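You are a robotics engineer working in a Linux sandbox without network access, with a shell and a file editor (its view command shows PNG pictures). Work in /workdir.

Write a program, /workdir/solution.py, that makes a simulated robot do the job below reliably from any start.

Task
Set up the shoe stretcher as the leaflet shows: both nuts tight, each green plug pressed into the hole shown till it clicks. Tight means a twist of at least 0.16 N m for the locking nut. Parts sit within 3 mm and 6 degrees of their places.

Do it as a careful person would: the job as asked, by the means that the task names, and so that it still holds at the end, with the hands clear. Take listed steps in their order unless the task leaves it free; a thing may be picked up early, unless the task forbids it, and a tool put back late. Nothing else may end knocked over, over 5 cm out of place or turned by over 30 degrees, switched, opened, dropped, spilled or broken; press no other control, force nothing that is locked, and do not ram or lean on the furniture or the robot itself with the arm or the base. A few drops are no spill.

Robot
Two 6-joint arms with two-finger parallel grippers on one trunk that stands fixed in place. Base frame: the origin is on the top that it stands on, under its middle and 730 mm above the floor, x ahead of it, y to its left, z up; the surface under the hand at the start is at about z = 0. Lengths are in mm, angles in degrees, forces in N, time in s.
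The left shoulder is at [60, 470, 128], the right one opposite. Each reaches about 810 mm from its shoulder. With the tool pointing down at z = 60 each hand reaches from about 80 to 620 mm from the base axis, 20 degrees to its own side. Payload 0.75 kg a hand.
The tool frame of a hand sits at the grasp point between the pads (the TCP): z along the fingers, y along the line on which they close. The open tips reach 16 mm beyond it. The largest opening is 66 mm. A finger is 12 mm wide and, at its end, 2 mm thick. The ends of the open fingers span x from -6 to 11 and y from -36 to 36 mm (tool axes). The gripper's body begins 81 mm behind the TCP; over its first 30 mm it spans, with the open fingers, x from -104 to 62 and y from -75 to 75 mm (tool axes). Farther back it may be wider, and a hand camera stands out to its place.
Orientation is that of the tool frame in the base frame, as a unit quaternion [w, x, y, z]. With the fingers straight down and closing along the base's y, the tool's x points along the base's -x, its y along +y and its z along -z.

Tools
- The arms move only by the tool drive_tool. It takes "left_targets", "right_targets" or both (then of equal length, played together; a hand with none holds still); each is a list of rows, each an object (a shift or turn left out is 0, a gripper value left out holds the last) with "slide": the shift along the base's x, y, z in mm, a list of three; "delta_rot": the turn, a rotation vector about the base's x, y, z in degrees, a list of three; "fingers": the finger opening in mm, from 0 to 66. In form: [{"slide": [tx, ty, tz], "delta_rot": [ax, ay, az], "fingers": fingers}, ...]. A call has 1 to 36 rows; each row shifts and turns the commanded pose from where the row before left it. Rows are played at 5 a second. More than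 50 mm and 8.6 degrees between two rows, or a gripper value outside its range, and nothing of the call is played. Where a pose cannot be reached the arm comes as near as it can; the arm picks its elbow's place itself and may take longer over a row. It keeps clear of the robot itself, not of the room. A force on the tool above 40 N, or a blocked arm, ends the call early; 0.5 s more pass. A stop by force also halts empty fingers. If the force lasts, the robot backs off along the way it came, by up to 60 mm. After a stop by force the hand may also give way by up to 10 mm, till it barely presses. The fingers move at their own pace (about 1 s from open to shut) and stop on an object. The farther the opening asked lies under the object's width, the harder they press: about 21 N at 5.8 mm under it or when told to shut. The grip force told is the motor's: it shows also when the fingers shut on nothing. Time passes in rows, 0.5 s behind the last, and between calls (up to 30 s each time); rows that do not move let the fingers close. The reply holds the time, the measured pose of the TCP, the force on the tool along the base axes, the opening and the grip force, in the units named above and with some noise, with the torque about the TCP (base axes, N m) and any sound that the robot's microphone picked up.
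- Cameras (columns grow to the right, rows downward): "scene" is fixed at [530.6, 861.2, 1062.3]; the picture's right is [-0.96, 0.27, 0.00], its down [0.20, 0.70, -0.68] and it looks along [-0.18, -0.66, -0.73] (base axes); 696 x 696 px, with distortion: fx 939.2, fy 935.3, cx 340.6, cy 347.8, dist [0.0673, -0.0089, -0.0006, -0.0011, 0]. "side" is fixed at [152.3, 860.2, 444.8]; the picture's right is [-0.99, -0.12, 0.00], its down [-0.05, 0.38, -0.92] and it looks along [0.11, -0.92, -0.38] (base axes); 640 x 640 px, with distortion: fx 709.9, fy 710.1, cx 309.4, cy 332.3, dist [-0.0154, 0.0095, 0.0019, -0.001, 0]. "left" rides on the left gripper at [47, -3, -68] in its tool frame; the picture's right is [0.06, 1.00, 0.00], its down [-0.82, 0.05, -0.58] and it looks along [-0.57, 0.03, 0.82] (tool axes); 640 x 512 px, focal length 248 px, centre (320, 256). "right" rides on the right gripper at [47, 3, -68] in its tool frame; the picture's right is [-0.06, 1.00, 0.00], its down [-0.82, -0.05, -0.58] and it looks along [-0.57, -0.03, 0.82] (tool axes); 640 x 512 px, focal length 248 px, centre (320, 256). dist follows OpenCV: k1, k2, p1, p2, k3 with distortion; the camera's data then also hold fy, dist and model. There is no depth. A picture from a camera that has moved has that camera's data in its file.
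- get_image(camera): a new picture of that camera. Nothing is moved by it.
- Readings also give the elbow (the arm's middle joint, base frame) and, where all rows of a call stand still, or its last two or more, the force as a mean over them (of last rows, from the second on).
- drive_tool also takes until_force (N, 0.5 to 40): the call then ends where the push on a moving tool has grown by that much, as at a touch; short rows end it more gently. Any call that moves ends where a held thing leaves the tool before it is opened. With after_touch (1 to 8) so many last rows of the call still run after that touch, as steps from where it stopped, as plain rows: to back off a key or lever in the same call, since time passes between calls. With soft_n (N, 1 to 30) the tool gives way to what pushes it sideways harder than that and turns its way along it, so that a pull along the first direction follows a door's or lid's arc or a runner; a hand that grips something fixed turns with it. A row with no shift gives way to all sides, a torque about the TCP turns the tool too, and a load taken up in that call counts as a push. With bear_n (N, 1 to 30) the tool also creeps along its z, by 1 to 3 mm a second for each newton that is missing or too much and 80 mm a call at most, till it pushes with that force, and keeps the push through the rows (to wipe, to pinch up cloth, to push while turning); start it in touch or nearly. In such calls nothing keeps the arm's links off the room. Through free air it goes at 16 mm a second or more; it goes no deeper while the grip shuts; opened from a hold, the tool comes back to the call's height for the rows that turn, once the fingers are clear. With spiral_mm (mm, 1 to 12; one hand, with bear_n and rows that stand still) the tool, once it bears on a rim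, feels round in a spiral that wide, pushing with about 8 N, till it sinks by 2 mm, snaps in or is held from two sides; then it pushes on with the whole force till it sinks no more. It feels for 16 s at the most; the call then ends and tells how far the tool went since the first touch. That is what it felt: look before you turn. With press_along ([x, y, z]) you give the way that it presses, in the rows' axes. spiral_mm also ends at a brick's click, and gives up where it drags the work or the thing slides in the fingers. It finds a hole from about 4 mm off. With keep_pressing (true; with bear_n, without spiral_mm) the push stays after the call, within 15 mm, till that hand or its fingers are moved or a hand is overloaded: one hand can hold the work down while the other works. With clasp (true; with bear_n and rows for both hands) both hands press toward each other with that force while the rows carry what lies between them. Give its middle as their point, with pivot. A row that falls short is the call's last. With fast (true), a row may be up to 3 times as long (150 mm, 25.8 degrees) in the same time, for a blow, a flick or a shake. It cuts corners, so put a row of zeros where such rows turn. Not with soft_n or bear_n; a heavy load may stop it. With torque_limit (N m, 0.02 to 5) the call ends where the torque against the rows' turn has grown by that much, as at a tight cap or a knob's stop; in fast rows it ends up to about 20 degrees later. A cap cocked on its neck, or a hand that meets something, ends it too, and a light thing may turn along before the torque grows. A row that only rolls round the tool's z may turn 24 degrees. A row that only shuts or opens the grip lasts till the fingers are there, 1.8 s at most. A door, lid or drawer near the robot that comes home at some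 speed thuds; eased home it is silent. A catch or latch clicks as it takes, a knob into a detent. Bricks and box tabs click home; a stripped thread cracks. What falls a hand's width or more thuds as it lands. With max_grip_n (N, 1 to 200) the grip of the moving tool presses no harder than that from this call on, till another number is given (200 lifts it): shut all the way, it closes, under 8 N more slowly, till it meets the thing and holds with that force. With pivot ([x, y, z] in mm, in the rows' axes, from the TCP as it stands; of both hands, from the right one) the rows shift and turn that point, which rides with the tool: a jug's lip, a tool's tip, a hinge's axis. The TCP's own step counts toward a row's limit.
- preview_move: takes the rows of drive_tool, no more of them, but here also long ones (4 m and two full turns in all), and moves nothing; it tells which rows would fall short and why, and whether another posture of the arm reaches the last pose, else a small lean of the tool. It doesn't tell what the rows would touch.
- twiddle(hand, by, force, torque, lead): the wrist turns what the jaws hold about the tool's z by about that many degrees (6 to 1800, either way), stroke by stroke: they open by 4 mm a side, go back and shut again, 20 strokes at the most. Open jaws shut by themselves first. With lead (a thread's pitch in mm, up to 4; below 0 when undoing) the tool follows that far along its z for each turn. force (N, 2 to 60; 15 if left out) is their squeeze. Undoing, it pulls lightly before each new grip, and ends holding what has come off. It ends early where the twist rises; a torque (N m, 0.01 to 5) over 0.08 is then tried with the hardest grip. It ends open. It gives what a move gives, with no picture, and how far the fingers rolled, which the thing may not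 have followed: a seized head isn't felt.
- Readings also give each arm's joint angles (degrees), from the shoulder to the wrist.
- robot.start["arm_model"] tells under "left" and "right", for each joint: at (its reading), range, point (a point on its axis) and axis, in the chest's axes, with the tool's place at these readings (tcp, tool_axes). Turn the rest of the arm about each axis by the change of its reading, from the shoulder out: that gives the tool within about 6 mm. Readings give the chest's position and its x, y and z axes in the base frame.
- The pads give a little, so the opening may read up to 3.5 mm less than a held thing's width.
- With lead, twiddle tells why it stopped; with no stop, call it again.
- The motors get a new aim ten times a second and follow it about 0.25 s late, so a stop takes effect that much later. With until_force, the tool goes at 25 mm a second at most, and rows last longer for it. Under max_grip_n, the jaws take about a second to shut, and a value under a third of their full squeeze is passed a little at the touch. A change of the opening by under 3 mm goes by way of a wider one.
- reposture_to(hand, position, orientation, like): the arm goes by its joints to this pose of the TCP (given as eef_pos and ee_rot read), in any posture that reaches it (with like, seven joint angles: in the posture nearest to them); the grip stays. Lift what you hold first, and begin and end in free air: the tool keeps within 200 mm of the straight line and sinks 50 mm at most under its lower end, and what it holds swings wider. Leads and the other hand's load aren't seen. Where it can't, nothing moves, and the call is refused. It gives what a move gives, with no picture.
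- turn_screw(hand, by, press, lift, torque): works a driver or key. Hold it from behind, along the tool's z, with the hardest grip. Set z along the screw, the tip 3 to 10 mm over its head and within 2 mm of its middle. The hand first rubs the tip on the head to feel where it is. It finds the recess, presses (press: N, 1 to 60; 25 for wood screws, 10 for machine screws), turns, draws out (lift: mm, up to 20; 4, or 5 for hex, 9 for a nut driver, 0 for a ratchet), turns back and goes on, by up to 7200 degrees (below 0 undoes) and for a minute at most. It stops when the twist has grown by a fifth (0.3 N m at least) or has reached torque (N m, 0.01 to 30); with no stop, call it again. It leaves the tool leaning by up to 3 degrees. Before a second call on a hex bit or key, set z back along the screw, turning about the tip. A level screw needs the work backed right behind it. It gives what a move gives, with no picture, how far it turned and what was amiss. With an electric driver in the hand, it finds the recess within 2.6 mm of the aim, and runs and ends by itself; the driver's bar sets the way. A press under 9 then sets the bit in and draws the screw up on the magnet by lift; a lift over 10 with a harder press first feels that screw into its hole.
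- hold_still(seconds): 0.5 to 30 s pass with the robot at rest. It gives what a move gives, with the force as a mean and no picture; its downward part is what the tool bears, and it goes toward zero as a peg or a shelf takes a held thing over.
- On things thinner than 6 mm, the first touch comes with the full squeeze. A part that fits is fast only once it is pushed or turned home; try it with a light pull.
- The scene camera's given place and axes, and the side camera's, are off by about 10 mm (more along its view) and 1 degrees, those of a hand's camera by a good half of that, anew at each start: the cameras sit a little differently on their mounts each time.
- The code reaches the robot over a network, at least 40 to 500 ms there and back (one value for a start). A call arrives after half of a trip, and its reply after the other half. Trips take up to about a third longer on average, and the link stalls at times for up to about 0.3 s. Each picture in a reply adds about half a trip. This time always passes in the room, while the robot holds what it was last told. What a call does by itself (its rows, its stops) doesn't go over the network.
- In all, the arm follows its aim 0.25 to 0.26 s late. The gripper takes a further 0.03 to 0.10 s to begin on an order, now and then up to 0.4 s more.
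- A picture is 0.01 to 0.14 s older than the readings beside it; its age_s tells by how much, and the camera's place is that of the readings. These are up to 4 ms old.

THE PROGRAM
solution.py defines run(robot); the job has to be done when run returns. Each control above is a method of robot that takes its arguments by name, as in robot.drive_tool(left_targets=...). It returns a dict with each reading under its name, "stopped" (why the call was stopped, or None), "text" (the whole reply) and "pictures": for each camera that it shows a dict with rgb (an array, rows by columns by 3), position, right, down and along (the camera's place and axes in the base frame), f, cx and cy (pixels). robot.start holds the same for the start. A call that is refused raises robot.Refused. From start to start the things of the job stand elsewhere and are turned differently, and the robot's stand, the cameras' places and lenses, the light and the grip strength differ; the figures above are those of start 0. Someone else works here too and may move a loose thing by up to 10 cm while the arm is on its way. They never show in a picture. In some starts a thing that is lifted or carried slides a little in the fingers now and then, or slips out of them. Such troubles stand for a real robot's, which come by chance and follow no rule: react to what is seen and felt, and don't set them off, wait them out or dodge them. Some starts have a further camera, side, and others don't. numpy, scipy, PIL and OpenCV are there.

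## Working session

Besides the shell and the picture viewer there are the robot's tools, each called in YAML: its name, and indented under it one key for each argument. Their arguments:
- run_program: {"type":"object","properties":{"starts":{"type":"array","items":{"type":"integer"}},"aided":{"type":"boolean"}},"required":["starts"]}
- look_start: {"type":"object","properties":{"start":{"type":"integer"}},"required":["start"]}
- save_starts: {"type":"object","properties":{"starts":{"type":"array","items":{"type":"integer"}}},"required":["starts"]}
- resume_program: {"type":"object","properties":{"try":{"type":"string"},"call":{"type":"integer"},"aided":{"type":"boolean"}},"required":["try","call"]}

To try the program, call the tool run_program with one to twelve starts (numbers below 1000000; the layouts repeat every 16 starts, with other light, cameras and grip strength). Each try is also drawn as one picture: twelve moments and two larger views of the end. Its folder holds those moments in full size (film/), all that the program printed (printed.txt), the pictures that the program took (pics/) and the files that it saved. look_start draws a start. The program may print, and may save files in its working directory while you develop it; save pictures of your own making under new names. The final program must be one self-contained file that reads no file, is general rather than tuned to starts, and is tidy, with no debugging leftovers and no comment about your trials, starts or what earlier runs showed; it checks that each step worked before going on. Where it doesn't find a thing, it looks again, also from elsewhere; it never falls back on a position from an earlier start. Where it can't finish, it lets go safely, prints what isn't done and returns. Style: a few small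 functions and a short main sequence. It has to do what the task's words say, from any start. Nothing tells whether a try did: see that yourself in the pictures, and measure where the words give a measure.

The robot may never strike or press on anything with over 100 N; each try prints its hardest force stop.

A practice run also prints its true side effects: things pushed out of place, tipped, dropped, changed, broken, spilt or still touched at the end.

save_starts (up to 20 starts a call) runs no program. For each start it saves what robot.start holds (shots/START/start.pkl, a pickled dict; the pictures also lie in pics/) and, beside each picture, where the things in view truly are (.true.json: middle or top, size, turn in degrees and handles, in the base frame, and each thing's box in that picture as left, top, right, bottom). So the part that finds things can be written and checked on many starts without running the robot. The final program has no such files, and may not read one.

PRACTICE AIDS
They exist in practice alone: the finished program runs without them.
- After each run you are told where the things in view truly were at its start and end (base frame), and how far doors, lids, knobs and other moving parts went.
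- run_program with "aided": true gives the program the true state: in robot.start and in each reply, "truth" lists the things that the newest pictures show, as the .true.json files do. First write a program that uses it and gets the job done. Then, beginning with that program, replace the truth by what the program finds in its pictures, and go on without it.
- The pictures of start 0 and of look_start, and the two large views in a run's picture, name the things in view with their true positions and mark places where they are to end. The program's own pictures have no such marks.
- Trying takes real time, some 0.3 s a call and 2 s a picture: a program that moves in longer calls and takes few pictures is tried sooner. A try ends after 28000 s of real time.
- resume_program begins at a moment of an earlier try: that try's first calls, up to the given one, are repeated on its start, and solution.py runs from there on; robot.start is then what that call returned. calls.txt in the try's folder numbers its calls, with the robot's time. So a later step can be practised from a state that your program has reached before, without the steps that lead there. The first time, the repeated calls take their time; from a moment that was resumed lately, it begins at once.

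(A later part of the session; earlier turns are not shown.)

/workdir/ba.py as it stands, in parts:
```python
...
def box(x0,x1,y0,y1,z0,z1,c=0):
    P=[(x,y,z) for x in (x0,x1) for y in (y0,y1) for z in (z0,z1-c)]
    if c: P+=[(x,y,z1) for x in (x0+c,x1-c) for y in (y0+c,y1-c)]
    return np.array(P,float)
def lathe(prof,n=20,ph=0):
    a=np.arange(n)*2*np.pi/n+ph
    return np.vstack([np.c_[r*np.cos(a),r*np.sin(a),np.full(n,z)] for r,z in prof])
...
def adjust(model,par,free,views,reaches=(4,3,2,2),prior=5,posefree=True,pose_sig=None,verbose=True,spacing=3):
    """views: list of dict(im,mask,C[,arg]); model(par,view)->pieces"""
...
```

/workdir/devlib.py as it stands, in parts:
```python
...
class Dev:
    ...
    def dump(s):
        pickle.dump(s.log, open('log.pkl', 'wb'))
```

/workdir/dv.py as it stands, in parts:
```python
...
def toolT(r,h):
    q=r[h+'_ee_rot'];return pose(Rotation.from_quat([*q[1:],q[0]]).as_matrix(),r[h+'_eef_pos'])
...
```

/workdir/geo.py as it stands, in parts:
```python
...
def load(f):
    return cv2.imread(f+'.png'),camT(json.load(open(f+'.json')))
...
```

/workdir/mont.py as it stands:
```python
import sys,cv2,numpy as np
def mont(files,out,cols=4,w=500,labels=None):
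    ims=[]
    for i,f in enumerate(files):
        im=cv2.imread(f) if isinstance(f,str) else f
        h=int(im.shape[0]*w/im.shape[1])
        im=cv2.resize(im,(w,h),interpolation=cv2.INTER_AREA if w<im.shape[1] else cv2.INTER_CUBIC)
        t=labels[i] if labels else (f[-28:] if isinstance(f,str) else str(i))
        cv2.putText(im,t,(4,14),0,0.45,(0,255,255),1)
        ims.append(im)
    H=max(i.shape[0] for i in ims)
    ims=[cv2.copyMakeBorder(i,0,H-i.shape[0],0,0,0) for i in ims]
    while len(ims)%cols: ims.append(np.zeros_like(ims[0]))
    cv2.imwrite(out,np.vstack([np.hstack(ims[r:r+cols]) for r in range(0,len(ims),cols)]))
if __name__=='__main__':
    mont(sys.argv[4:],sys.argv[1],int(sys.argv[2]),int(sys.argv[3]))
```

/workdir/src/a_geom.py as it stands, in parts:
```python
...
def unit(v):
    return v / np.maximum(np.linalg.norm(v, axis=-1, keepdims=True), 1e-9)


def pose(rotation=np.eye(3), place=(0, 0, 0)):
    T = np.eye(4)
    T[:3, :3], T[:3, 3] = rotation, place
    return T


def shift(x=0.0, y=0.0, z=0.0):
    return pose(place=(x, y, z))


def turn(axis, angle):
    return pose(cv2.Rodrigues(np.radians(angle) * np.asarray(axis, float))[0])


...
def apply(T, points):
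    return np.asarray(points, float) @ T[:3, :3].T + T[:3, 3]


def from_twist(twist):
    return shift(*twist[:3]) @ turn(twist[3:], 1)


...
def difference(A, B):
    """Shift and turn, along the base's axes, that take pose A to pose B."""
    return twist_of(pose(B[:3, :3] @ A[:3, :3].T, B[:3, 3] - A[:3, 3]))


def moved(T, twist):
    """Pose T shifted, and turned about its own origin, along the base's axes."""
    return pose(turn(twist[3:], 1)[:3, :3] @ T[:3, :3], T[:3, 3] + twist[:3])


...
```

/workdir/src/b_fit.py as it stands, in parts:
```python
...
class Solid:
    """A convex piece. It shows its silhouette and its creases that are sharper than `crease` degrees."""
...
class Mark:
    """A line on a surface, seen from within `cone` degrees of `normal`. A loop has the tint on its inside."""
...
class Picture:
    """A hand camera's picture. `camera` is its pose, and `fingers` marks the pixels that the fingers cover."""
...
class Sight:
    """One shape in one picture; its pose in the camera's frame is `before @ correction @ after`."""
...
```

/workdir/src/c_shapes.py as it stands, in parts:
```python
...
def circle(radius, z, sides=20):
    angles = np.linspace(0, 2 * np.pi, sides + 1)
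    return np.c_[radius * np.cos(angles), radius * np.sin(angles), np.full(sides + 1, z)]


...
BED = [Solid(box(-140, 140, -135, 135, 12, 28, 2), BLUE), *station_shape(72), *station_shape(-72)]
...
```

View /workdir/tmp/a.png

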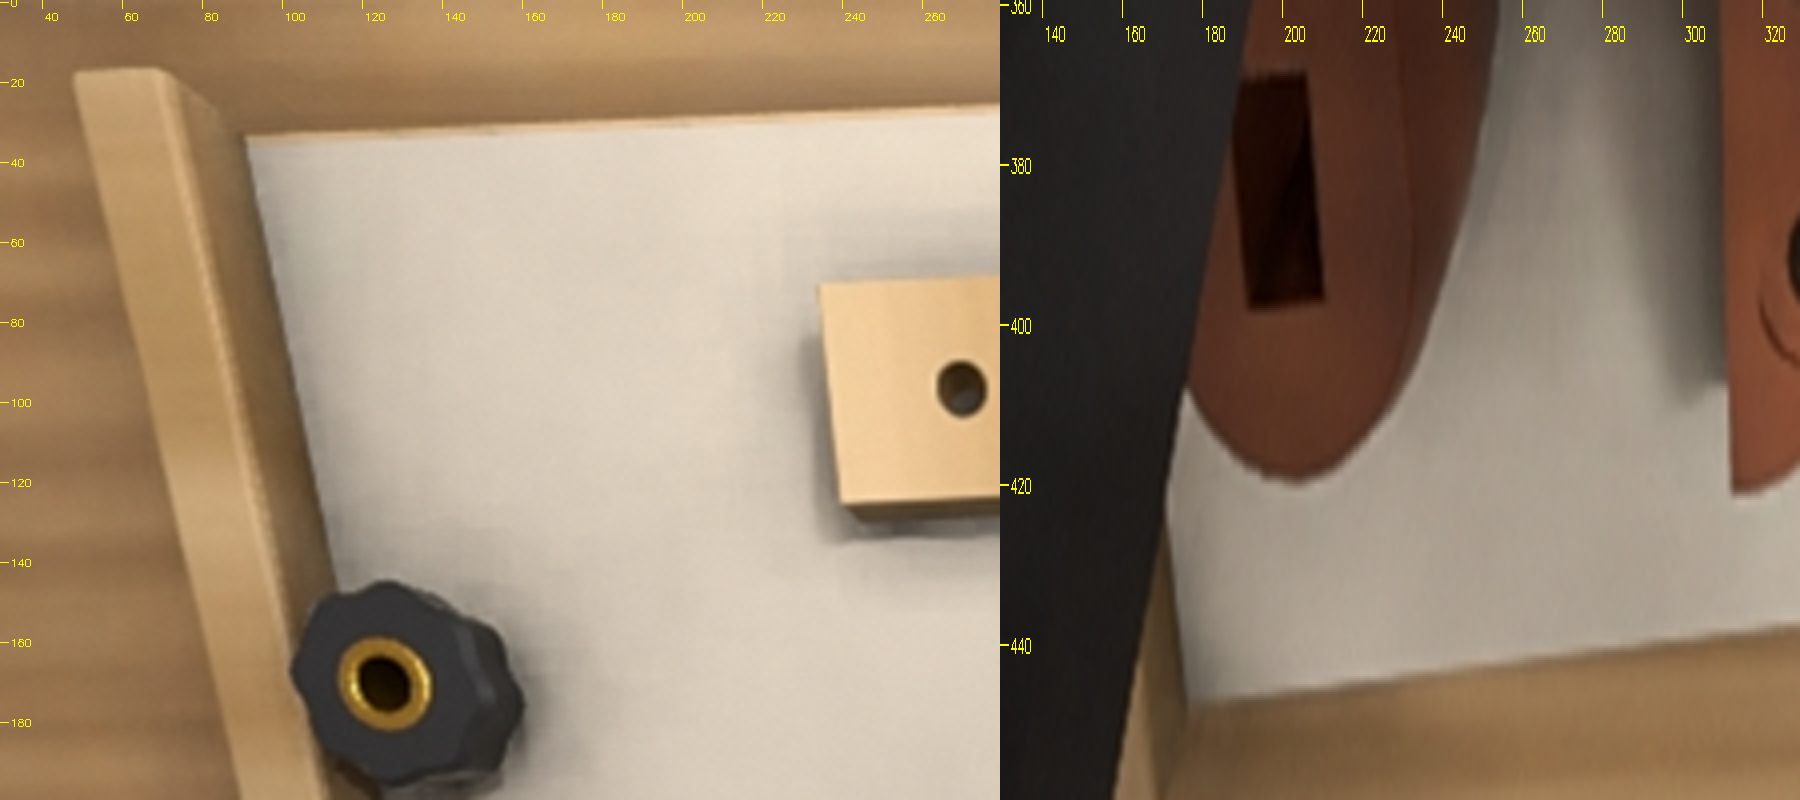

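```bash
cd /workdir; cat > t5.py <<'E'
from dv import *
import ba,geo
V=pickle.load(open('tmp/V.pkl','rb'))
def pic(v):
    p=Picture(dict(rgb=v['im'][...,::-1],f=247.7,cx=320,cy=256));p.fingers=v['mask'].astype('u1');return p
def loop(x,y0,y1,z): return np.array([(-x,y0,z),(-x,y1,z),(x,y1,z),(x,y0,z),(-x,y0,z)])
SC=BED+[Mark(loop(153,-406,406,12),Z,BLUE,88)]+[Solid(box(-124,-96,s*270-50,s*270+50,12,22),YELLOW) for s in (1,-1)]+[Mark(circle(4,22,12)+[-110,y,0],Z,DARK) for y in (240,300,-240,-300)]
for v in V:
    p=pic(v);w=[u for u in V if u['s']==v['s'] and u['h']==v['h'] and u['tag']=='bed'][0]
    D=difference(toolT(w['reading'],w['h']),w['B']@w['C']@inv(w['M']));C=inv(v['B'])@moved(toolT(v['reading'],v['h']),D)@v['M']
    f=Fit([Sight(p,SC,np.eye(4),inv(C))],[15,15,15,6,6,6],(20,10,5,2.5));v['C']=C@inv(f.correction);v['sup']=f.support
    if f.support<.65: print(v['s'],v['h'],v['tag'],f.support)
def scene(p,v=None):
    g=type('g',(),p);b=ba.box
    L=[(np.r_[b(-140,140,-135,135,12+g.bc,g.bz,g.bc),b(-140+g.bc,140-g.bc,-135+g.bc,135-g.bc,12,13)[::2][:4]],'sil')]
    for s in (1,-1):
        y=s*g.sy
        L+=[(b(g.px0,g.px1,y-g.pw,y+g.pw,g.bz,g.pz),'solid'),(b(g.sx-g.ql,g.sx+g.ql,y-g.qw,y+g.qw,g.pz,g.qz,2),'sil'),(ba.lathe([(g.sr,g.qz),(g.sr,g.sz-1),(g.sr-1,g.sz)],12)+[g.sx,y,0],'sil')]
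        L+=[(b(g.rx0,g.rx1,y+k*g.ry-g.rw,y+k*g.ry+g.rw,g.pz,g.rz,2),'sil') for k in (1,-1)]
        L+=[(np.array([(x,y+k*w,z) for x,w in ((g.wx0,g.ww0),(g.wx1,g.ww1)) for k in (1,-1) for z in (g.pz,g.wz)]),'solid')]
        L+=[(ba.lathe([(g.rodr,g.wx1),(g.rodr,g.rodx)],8)[:,[2,0,1]]+[0,y,g.rodz],'sil')]
        L+=[(b(g.kx-g.kw,g.kx+g.kw,s*g.ky-g.kl,s*g.ky+g.kl,12,g.kz),'solid')]+[(ba.lathe([(g.hr,g.kz)],12)+[g.kx,s*g.ky+k*g.hy,0],('line',Z,True)) for k in (1,-1)]
    L+=[(loop(g.cx,-g.cy,g.cy,12)[:4],('line',Z,True))]
    return L
par={'sy': 72, 'pw': 39.6, 'px0': -99, 'px1': 132.5, 'pz': 40, 'bz': 28, 'wx0': -60, 'wx1': -20.5, 'ww0': 2.7, 'ww1': 7, 'wz': 49, 'ry': 24, 'rx0': -70, 'rx1': -20, 'rz': 48, 'sx': 95, 'sz': 94, 'qz': 76.0, 'rodx': 50, 'rodz': 45,'ql':10,'qw':5.8,'sr':4,'rw':4,'rodr':3.8,
 'bc':2,'kx':-110,'kw':14,'ky':270,'kl':50,'kz':22,'hr':4,'hy':30,'cx':153,'cy':406}
U=[v for v in V if v['sup']>.6 and v['s'] in (1,2,9)]
ba.adjust(scene,par,list(par),U,(4,3,2,1.5),spacing=5,verbose=False);print({k:round(float(x),1) for k,x in par.items()});print(np.round([v['med'] for v in U],2))
pickle.dump(V,open('tmp/V.pkl','wb'))
E
time python3 t5.py
```

```text
5 left fingers 0.4868041236816174
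5 right fingers 0.4663249178123983
{'sy': 72.3, 'pw': 39.8, 'px0': -99.1, 'px1': 133.3, 'pz': 39.5, 'bz': 28.3, 'wx0': -60.0, 'wx1': -20.7, 'ww0': 2.6, 'ww1': 7.1, 'wz': 48.4, 'ry': 24.1, 'rx0': -70.3, 'rx1': -20.1, 'rz': 47.9, 'sx': 95.5, 'sz': 94.1, 'qz': 78.4, 'rodx': 50.2, 'rodz': 44.4, 'ql': 9.9, 'qw': 5.8, 'sr': 3.9, 'rw': 3.9, 'rodr': 3.8, 'bc': 2.0, 'kx': -110.4, 'kw': 14.9, 'ky': 270.8, 'kl': 50.0, 'kz': 22.5, 'hr': 3.9, 'hy': 30.1, 'cx': 152.5, 'cy': 406.9}
[0.17 0.18 0.21 0.19 0.22 0.23 0.21 0.27 0.23 0.23 0.25 0.16 0.18 0.21 0.19 0.23 0.21 0.2  0.2  0.24 0.14 0.22 0.22 0.2  0.18 0.21 0.21 0.27 0.25 0.19 0.26 0.26 0.19 0.1  0.2  0.16 0.15 0.26 0.27
 0.29 0.2  0.18 0.19 0.14 0.18 0.18 0.21 0.18 0.21 0.29 0.3  0.19 0.21 0.22 0.17 0.15 0.2  0.2  0.19 0.22 0.19 0.25 0.14 0.18 0.19 0.19]
real	0m43.115s
user	0m42.557s
sys	0m0.469s
```

```bash
cd /workdir; cat > t6.py <<'E'
from dv import *
from scipy.optimize import least_squares
V=pickle.load(open('tmp/V.pkl','rb'))
J=[0,1,3,4,5,6]
for s in (1,2,9):
  d=pickle.load(open(f'shots/{s}/start.pkl','rb'))
  for h in ('left','right'):
    m=d['arm_model'][h];pt=np.array(m['point'])[J]+[0,0,128];ax=unit(np.array(m['axis'])[J]);at=np.array(m['at'])[J]
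    T0=pose(Rotation.from_matrix(np.array(m['tool_axes']).T).as_matrix(),np.array(m['tcp'])+[0,0,128])
    def fk(q):
        T=np.eye(4)
        for p,a,x in zip(pt,ax,q-at): T=T@shift(*p)@turn(a,x)@shift(*-p)
        return T@T0
    U=[v for v in V if v['s']==s and v['h']==h and v['sup']>.6]
    Q=np.array([np.array(v['reading'][h+'_joint angles'])[J] for v in U])
    E=np.array([difference(fk(q),toolT(v['reading'],h)) for q,v in zip(Q,U)])
    print(s,h,'fk-read',abs(E).max(0))
    DQ=[]
    for q,v in zip(Q,U):
        q=least_squares(lambda x:difference(fk(x),toolT(v['reading'],h)),q).x
        T=v['B']@v['C']@inv(v['M']);DQ.append(least_squares(lambda x:difference(fk(x),T),q).x-q)
    def res(x): return np.concatenate([difference(fk(q+x[:6]+np.r_[0,x[12:14]*(np.hypot(*(fk(q)[:2,3]-pt[0,:2]))-450)/200,0,0,0])@from_twist(x[6:12]),v['B']@v['C']@inv(v['M']))*[1,1,1,3,3,3] for q,v in zip(Q,U)]+[x[:6]/3*.3,x[6:12]/[1,1,1,.4,.4,.4]*.3,x[12:]*.3])
    so=least_squares(res,np.zeros(14));print(so.x,'rms',so.fun[:-14].reshape(-1,6).std(0)/[1,1,1,3,3,3])
    if s==1: print(np.c_[Q.round(),DQ,[v['reading'][h+'_force'] for v in U]])
E
time python3 t6.py
```

```text
1 left fk-read [0.68 0.39 0.56 0.15 0.11 0.1 ]
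[-0.03 -0.43  0.26  0.36 -0.33 -2.39  0.09  0.51 -0.37  0.31  0.22  0.04  0.02 -0.18] rms [0.51 0.3  0.52 0.09 0.1  0.06]
[[ 34.    15.    95.    14.    90.    31.    -0.26  -0.44   0.42   0.48  -0.3   -2.75   0.5    0.     1.7 ]
 [ 58.    32.    44.    -0.   103.    58.    -0.28  -0.74   0.63   0.72  -0.58  -2.5   -7.1   12.2   -7.  ]
 [ 62.    34.    58.    -1.    88.    62.    -0.19  -0.76   0.68   0.8   -0.65  -2.69   1.5   -1.9    3.9 ]
 [ 53.    57.    15.     7.   113.    56.    -0.19  -2.26   3.83   0.6   -2.19  -2.6   -2.9    4.8   -0.1 ]
 [ 54.    58.    15.     7.   112.    56.    -0.2   -1.87   3.08   0.64  -1.87  -2.61   1.1   -1.3    0.1 ]
 [ 62.    35.    59.     1.    88.     2.    -0.13  -0.45   0.09   0.62  -0.04  -2.59   7.2  -13.2    2.5 ]
 [ 47.    13.    93.    10.    62.   -37.    -0.25  -0.3    0.04   0.58   0.06  -2.74   7.3   -7.7   -0.4 ]
 [ 81.    34.    63.   -17.    82.    82.    -0.19  -0.88   0.49   0.89  -0.71  -2.6   -2.4   10.8   -2.4 ]
 [ 59.    57.    15.    -2.   105.   -24.    -0.18   1.36  -3.54   0.64   1.64  -2.41  -3.     4.5    0.  ]
 [ 59.    57.    15.    -2.   105.   -20.    -0.18   1.29  -3.34   0.69   1.6   -2.43   1.1   -1.8    0.8 ]
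 [ 63.    34.    59.    -1.    88.    63.    -0.41  -0.44   0.12   0.99  -0.29  -2.75   5.9  -11.6    1.6 ]]
1 right fk-read [0.51 0.34 0.49 0.1  0.14 0.1 ]
[ 0.4  -1.69  1.65  1.47 -3.35 -0.92  1.4   0.89  1.07 -0.33  0.23 -0.02  0.27  0.21] rms [0.98 2.31 1.36 0.18 0.14 0.11]
[[ 20.     8.   107.     8.    88.    18.    -0.19  -1.88   2.33   1.76  -3.64  -1.81  -2.5   -1.4    0.5 ]
 [ 50.    10.    77.    -1.    91.    50.     0.31  -2.01   2.09   1.85  -3.52  -1.02  -6.    -5.9   -4.6 ]
 [ 56.    13.    90.    -0.    76.    55.     0.5   -1.66   1.68   1.99  -3.55  -1.     1.1    0.7    3.  ]
 [ 43.    32.    62.     6.    94.    43.     0.1   -2.4    3.51   1.96  -4.59  -1.41  -7.4   -7.8   -2.7 ]
 [ 63.    38.    52.     0.    90.    63.     0.51  -1.84   2.34   1.81  -4.05  -0.81  -5.9  -11.6   -2.6 ]
 [ 55.    16.    89.     1.    77.    -6.     0.5   -1.53   1.46   1.98  -3.23  -1.05   4.4    8.5    0.8 ]
 [ 34.     1.   109.    14.    61.   -52.     0.3   -1.84   1.8    1.59  -3.2   -1.22   6.9    4.9    0.2 ]
 [ 78.    13.    98.   -17.    69.    84.     0.97  -1.01   0.37   1.86  -2.78  -0.46  -1.1   -8.    -1.2 ]
 [ 45.    42.    42.     1.    98.   -75.     0.18  -3.08   4.99   1.72  -5.13  -1.13  -9.8  -10.2   -4.7 ]
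 [ 52.    25.    74.    20.    81.    98.     0.45  -1.88   2.25   1.8   -4.13  -1.33   8.8    9.3    1.3 ]
 [ 54.    14.    90.     2.    77.    54.     0.55  -1.69   1.65   1.92  -3.46  -0.93   6.1    8.9    1.1 ]]
2 left fk-read [0.5  0.46 0.62 0.11 0.11 0.15]
[-0.81 -0.71  0.72  2.79 -0.73 -1.47  0.67  0.74  0.13  0.16  0.03  0.03 -0.16  0.28] rms [0.63 0.65 1.17 0.18 0.14 0.09]
2 right fk-read [0.38 0.48 0.73 0.08 0.07 0.15]
[-0.47  0.23  0.11  0.53  0.59  3.91  0.16 -0.2  -1.84  0.01  0.14  0.07 -0.08  0.19] rms [0.35 0.44 0.77 0.12 0.11 0.09]
9 left fk-read [0.38 0.34 0.63 0.14 0.09 0.13]
[-0.35 -1.01  1.15  2.25 -1.79  0.95  0.75  1.25  0.07 -0.07  0.16 -0.02 -0.4   0.09] rms [0.62 1.02 2.47 0.32 0.28 0.11]
9 right fk-read [0.43 0.48 0.55 0.1  0.1  0.13]
[ 0.95 -0.8   1.23 -0.54 -2.81  0.63  1.75 -0.57  1.06  0.23  0.01  0.01  0.01  0.01] rms [0.83 1.5  2.86 0.36 0.27 0.1 ]
real	0m11.699s
user	0m11.443s
sys	0m0.216s
```

```bash
cd /workdir
cat > t7.py <<'E'
from dv import *
from scipy.optimize import least_squares
J=[0,1,3,4,5,6]
for s in (1,2,9):
  d=pickle.load(open(f'shots/{s}/start.pkl','rb'));L=pickle.load(open(f'runs/005_start{s}/log.pkl','rb'))
  for h in ('right',):
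    m=d['arm_model'][h];pt=np.array(m['point'])[J]+[0,0,128];ax=unit(np.array(m['axis'])[J]);at=np.array(m['at'])[J]
    T0=pose(Rotation.from_matrix(np.array(m['tool_axes']).T).as_matrix(),np.array(m['tcp'])+[0,0,128])
    def fk(q):
        T=np.eye(4)
        for p,a,x in zip(pt,ax,q-at): T=T@shift(*p)@turn(a,x)@shift(*-p)
        return T@T0
    cmd=toolT(d,h);qp=at;R=[]
    for n,k,r in L:
        if h+'_targets' not in k: continue
        for row in k[h+'_targets']: cmd=moved(cmd,np.r_[row.get('slide',[0,0,0]),row.get('delta_rot',[0,0,0])])
        q=np.array(r[h+'_joint angles'])[J];q=least_squares(lambda x:difference(fk(x),toolT(r,h)),q).x
        qc=least_squares(lambda x:difference(fk(x),cmd),q).x
        Jm=np.array([difference(fk(q),fk(q+e*.01))*100 for e in np.eye(6)]).T;Jm[:3]*=57.3/1000
        tau=Jm.T@np.r_[r[h+'_force'],r[h+'_ft_torque']]
        R.append(np.r_[q-qp,qc-q,tau]);qp=q
    R=np.array(R)
    if s==1: print(R[np.r_[0:2,6:20,20:42:2]])
    for j in range(6):
        mv=abs(R[:,j])>.15;A=np.c_[np.ones(mv.sum()),np.sign(R[mv,j])];x=np.linalg.lstsq(A,R[mv,6+j],rcond=None)[0]
        kp=np.polyfit(R[:,6+j],R[:,12+j],1)
        print(s,j,'bias,band',x,'rms %.2f'%(A@x-R[mv,6+j]).std(),'tau~lead',kp,'rms %.2f'%(np.polyval(kp,R[:,6+j])-R[:,12+j]).std())
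E
time python3 t7.py
```

```text
[[ -31.22  -17.18   23.62    0.38   -6.77  -30.82   -0.12   -0.7     1.13   -0.29   -0.93   -0.37    0.04   -0.19   -2.18    0.02   -1.11    0.  ]
 [   7.27    2.14    7.88   -0.23  -10.94    7.24    0.79    0.75    0.92   -0.52   -1.15    0.63   -0.01   -0.83   -0.89    0.02    0.13    0.01]
 [  -0.04    0.08   -0.08    0.02    0.11   -0.04   -0.13    1.02   -0.37   -0.53   -0.3    -0.34    0.04   -0.29    0.43    0.05    0.3     0.03]
 [  17.76   -9.77   -8.05   -8.14   -3.89   19.5     0.19   -0.58   -0.4    -0.49   -0.62    0.44   -0.      1.51    0.97    0.1    -0.21    0.02]
 [  11.47   11.54  -21.57   -0.76    6.4    12.16    0.15    0.09   -0.14   -0.19    0.17    0.01    0.28    0.91    2.77    0.24    1.5     0.01]
 [   6.01    2.83   13.29    0.33  -15.16    5.4    -0.17    0.78   -0.03    0.1    -0.02    0.01   -0.17   -1.09   -1.04   -0.19   -0.08   -0.04]
 [ -12.6    18.89  -28.49    6.73   18.49  -11.97   -0.31    0.79   -1.66    0.25    0.73   -0.4    -0.11    1.07    2.89   -0.3     1.86    0.01]
 [  20.19    5.63   -9.76   -6.19   -4.14   19.38   -0.28    1.1    -2.41   -0.05    1.04   -0.04    0.08    1.37    3.39    0.06    2.61   -0.06]
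 [  -8.45  -22.3    36.83    0.56  -13.25  -67.94    0.17   -0.8     0.01   -0.62   -0.62    0.3     0.56   -0.2    -2.68    0.21   -1.73   -0.02]
 [ -20.74  -14.83   19.92   12.9   -16.07  -46.37    0.5    -1.19    1.32   -0.81   -1.87    0.55   -0.19    0.16   -2.36    0.1    -1.47   -0.05]
 [  44.39   12.06  -11.3   -30.51    8.31  135.57   -0.34    0.75   -1.11    0.16    0.16   -0.22   -0.67    0.47    2.58    0.23    1.45    0.06]
 [ -33.65   28.91  -55.97   17.53   29.56 -158.63    0.13   -0.74    1.02   -0.88   -2.02   -0.23   -0.17    2.04    3.51   -0.03    2.61    0.  ]
 [   6.82  -16.96   32.31   18.94  -17.24  173.02   -0.1    -1.33    0.62    0.99   -0.85   -0.67   -1.28   -0.23   -3.17   -0.01   -2.34   -0.02]
 [   3.05  -10.66   15.81  -17.82   -4.69  -44.09    0.11   -0.64   -0.11    0.01   -0.1    -0.65    0.03   -0.2    -3.04    0.17   -1.95   -0.  ]
 [   0.01   -0.04    0.05    0.     -0.02    0.01    0.09   -0.61   -0.17    0.     -0.08   -0.67   -0.34    0.04   -2.26   -0.05   -1.51    0.02]
 [   0.     -0.03    0.02   -0.      0.01    0.      0.09   -0.58   -0.19    0.     -0.09   -0.67    0.01   -0.05   -2.33    0.14   -1.55    0.06]
 [   0.01   -0.01   -0.     -0.      0.02   -0.33   -0.14   -0.35   -0.5     0.01   -0.01   -0.56    0.29    0.2    -1.44    0.21   -1.08    0.02]
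 [  -0.22   -0.01   -0.05   -0.      0.06   -0.21   -0.28    0.08   -1.04    0.01    0.11   -0.58    0.23    0.84    0.97    0.16    0.29    0.03]
 [  -0.     -0.     -0.12   -0.1     0.05    0.14   -0.09    0.14   -0.65    0.09    0.13   -0.53   -0.17    0.11    0.03   -0.03   -0.05    0.01]
 [   0.09   -0.02    0.15    0.03    0.03    0.09    0.26   -0.28   -0.18    0.06   -0.09   -0.18    0.08   -0.24   -2.24    0.11   -1.38   -0.02]
 [   0.3     0.04    0.12   -0.04    0.08    0.43    0.02   -0.69   -0.1     0.07   -0.16   -0.41   -0.28    0.12   -2.53   -0.04   -1.71   -0.02]
 [   0.04   -0.04    0.25   -0.03   -0.37    0.04   -0.13   -0.41   -0.09    0.13   -0.13   -0.58   -0.67   -0.79   -2.73   -0.26   -1.43   -0.  ]
 [   0.03    0.04    0.41   -0.07   -0.36    0.03   -0.12   -0.18   -0.41    0.13   -0.04   -0.57   -0.11   -0.02   -2.2    -0.     -1.42   -0.01]
 [  -0.02   -0.01   -0.01    0.03    0.17   -0.02   -0.11   -0.34   -0.94    0.09    0.5    -0.53   -0.21    0.9    -0.51   -0.07   -0.96   -0.02]
 [   0.03   -0.09    0.06   -0.04    0.29    0.04   -0.16   -0.4    -1.54    0.14    0.48   -0.59   -0.07    1.67    1.02    0.05   -0.23    0.  ]
 [  -0.03   -0.02   -0.46    0.13    0.3    -0.05    0.03   -0.12   -1.48    0.01    0.32   -0.25   -0.02    1.61    1.66    0.      0.25    0.  ]
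 [   0.23   -0.08   -0.36   -0.02   -0.14    0.24    0.11    0.57   -1.54    0.08    0.59   -0.31   -0.21    1.08    1.93   -0.08    0.71   -0.01]]
1 0 bias,band [-0.    0.05] rms 0.29 tau~lead [ 0.05 -0.06] rms 0.30
1 1 bias,band [-0.08  0.74] rms 0.48 tau~lead [-0.05  0.3 ] rms 0.78
1 2 bias,band [-0.49  0.59] rms 0.69 tau~lead [-1.53 -1.04] rms 1.67
1 3 bias,band [-0.21  0.02] rms 0.44 tau~lead [-0.1   0.03] rms 0.12
1 4 bias,band [-0.15  0.24] rms 0.68 tau~lead [ 0.4  -0.29] rms 1.18
1 5 bias,band [-0.18  0.08] rms 0.35 tau~lead [-0.01  0.  ] rms 0.03
2 0 bias,band [ 8.45 -0.67] rms 10.63 tau~lead [-0.    0.03] rms 0.20
2 1 bias,band [-1.02  2.02] rms 8.89 tau~lead [-0.02  0.15] rms 0.68
2 2 bias,band [ 4.5  -0.85] rms 11.98 tau~lead [-0.03 -0.22] rms 1.68
2 3 bias,band [-2.01  1.72] rms 9.40 tau~lead [-0. -0.] rms 0.11
2 4 bias,band [-7.26 -0.81] rms 7.84 tau~lead [ 0.05 -0.  ] rms 1.02
2 5 bias,band [65.48 21.5 ] rms 82.42 tau~lead [-0.  0.] rms 0.03
9 0 bias,band [9.08 0.  ] rms 10.84 tau~lead [-0.    0.07] rms 0.30
9 1 bias,band [-2.79  3.42] rms 6.41 tau~lead [-0.02  0.19] rms 0.81
9 2 bias,band [6.21 1.59] rms 6.56 tau~lead [-0.05  0.07] rms 2.02
9 3 bias,band [-3.17  1.56] rms 5.64 tau~lead [ 0.   -0.04] rms 0.12
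9 4 bias,band [-7.24  1.5 ] rms 8.03 tau~lead [0.08 0.38] rms 1.14
9 5 bias,band [81.82 12.  ] rms 86.18 tau~lead [-0. -0.] rms 0.03
real	0m12.969s
user	0m12.039s
sys	0m0.800s
```

```bash
cd /workdir; cat > t7.py <<'E'
from dv import *
J=[0,1,3,4,5,6]
np.set_printoptions(precision=3)
for s in (1,13):
  d=pickle.load(open(f'shots/{s}/start.pkl','rb'))
  for h in ('left','right'):
    m=d['arm_model'][h];pt=np.array(m['point'])[J]+[0,0,128];ax=unit(np.array(m['axis'])[J]);at=np.array(m['at'])[J]
    T0=pose(Rotation.from_matrix(np.array(m['tool_axes']).T).as_matrix(),np.array(m['tcp'])+[0,0,128])
    T=np.eye(4);O=[]
    for p,a,x in zip(pt,ax,-at):
        O.append(np.r_[apply(T,p),T[:3,:3]@a]);T=T@shift(*p)@turn(a,x)@shift(*-p)
    if s==1: print(np.array(O))
    print((T@T0)[:3])
E
time python3 t7.py; grep -c "stop None" runs/005_start2/printed.txt;  grep "^go" runs/005_start2/printed.txt | cut -c1-90 | tail -14
```

```text
[[ 60.    470.     80.      0.      0.     -1.   ]
 [ 60.    470.    128.     -0.      1.      0.   ]
 [119.557 469.962 428.007  -0.      1.     -0.   ]
 [119.53  470.037 628.031   0.     -0.     -1.   ]
 [119.518 470.005 728.053  -0.      1.     -0.   ]
 [119.587 470.044 832.769  -0.     -0.     -1.   ]]
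[[  1.      0.001  -0.001 119.5  ]
 [ -0.001   1.     -0.    469.953]
 [  0.001   0.      1.    927.781]]
[[  60.    -470.      80.       0.       0.       1.   ]
 [  60.    -470.     128.      -0.       1.       0.   ]
 [ 119.565 -469.995  428.002   -0.       1.      -0.   ]
 [ 119.507 -470.024  628.022    0.      -0.       1.   ]
 [ 119.563 -469.962  727.95    -0.       1.      -0.   ]
 [ 119.529 -469.986  832.662    0.      -0.       1.   ]]
[[   1.      -0.001   -0.001  119.481]
 [   0.001    1.      -0.    -469.993]
 [   0.001    0.       1.     927.673]]
[[  1.      0.001  -0.001 119.542]
 [ -0.001   1.     -0.    469.943]
 [  0.001   0.      1.    927.781]]
[[   1.      -0.001   -0.001  119.416]
 [   0.001    1.       0.    -470.03 ]
 [   0.001   -0.       1.     927.701]]
29
go right [ 330. -285.  200.] err [-2.  -0.1  6.8] [ 0.6 -0.3  0. ] F [-0.6, 0.0, 2.5] stop
go right [ 330. -295.  110.] err [-0.7 -1.5 -5. ] [-0.4  0.1  0.1] F [-5.8, -2.5, -2.0] st
go right [ 330. -205.  200.] err [ 1.4 -0.2 -9.3] [-1.1  1.4  0.5] F [0.5, 1.6, -3.2] stop
go right [ 330. -105.  220.] err [ 1.2 -1.   8.7] [ 1.  -1.1 -0.2] F [-5.2, -6.9, -4.5] st
go right [300. -75. 130.] err [-0.4  2.2  1.1] [ 0.1 -0.6 -0.1] F [0.9, 0.3, 2.3] stop Non
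go right [400. -75. 140.] err [-0.4 -1.4 -5.1] [-0.6  0.2  0. ] F [-4.7, -5.3, -0.8] stop 
go right [300.  55. 130.] err [  8.3 -13.4   1.4] [0.  1.1 0.7] F [-1.6, -2.8, 1.3] stop N
go right [300. -75. 130.] err [ 2.  -1.7 -9.3] [-1.   1.8 -0.7] F [5.9, 8.7, 0.2] stop Non
go right [ 350. -175.  130.] err [1.5 2.  6. ] [0.9 0.7 0.1] F [6.5, 5.2, 0.5] stop None t
go right [200. -25. 110.] err [-2.5 -3.6  2.4] [-2.  -1.3 -0. ] F [-1.0, -3.6, 0.7] stop N
go right [440. -45. 150.] err [-13.1   3.   -3.9] [-0.1  0.8 -7.2] F [-2.7, -2.6, 0.6] sto
go right [300.  -5. 150.] err [120.9 -37.4 -17.9] [ 15.8 -21.5 152.4] F [4.3, 4.8, -0.7] s
go right [300. -75. 130.] err [-0.2  1.4  6.3] [-3.4 -0.3 -0.1] F [5.5, 8.8, 0.2] stop Non
go right [ 330. -380.  256.] err [2.4 0.3 4. ] [ 1.   0.3 -0.3] F [0.9, -0.2, -3.0] stop N
real	0m0.719s
user	0m0.600s
sys	0m0.094s
```

```bash
cd /workdir && ls -la && wc -l src/* *.py
```

```text
total 96
drwxr-xr-x  8 agent agent 4096 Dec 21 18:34 .
drwxr-xr-x 22 root  root  4096 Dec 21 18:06 ..
-rw-r--r--  1 agent agent 6889 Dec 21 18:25 ba.py
-rw-r--r--  1 agent agent 1861 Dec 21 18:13 devlib.py
-rw-r--r--  1 agent agent 1442 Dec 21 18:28 dv.py
-rw-r--r--  1 agent agent 1829 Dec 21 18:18 exp.py
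-rw-r--r--  1 agent agent 1404 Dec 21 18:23 geo.py
-rw-r--r--  1 agent agent  810 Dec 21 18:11 mont.py
drwxr-xr-x  2 agent agent 4096 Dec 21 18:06 pics
drwxr-xr-x  9 agent agent 4096 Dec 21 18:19 runs
drwxr-xr-x 18 agent agent 4096 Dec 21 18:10 shots
-rw-r--r--  1 agent agent 3690 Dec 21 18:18 solution.py
drwxr-xr-x  2 agent agent 4096 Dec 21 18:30 src
drwxr-xr-x  3 agent agent 4096 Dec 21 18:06 start0
-rw-r--r--  1 agent agent 3887 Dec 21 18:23 t1.py
-rw-r--r--  1 agent agent  873 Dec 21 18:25 t2.py
-rw-r--r--  1 agent agent 3722 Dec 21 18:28 t3.py
-rw-r--r--  1 agent agent 1039 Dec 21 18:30 t4.py
-rw-r--r--  1 agent agent 2427 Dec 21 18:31 t5.py
-rw-r--r--  1 agent agent 1470 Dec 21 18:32 t6.py
-rw-r--r--  1 agent agent  573 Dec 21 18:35 t7.py
drwxr-xr-x  2 agent agent 4096 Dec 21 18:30 tmp
   73 src/a_geom.py
  202 src/b_fit.py
   54 src/c_shapes.py
  100 ba.py
   35 devlib.py
   24 dv.py
   30 exp.py
   29 geo.py
   16 mont.py
   65 solution.py
   35 t1.py
   13 t2.py
   60 t3.py
   17 t4.py
   29 t5.py
   24 t6.py
   13 t7.py
  819 total
```

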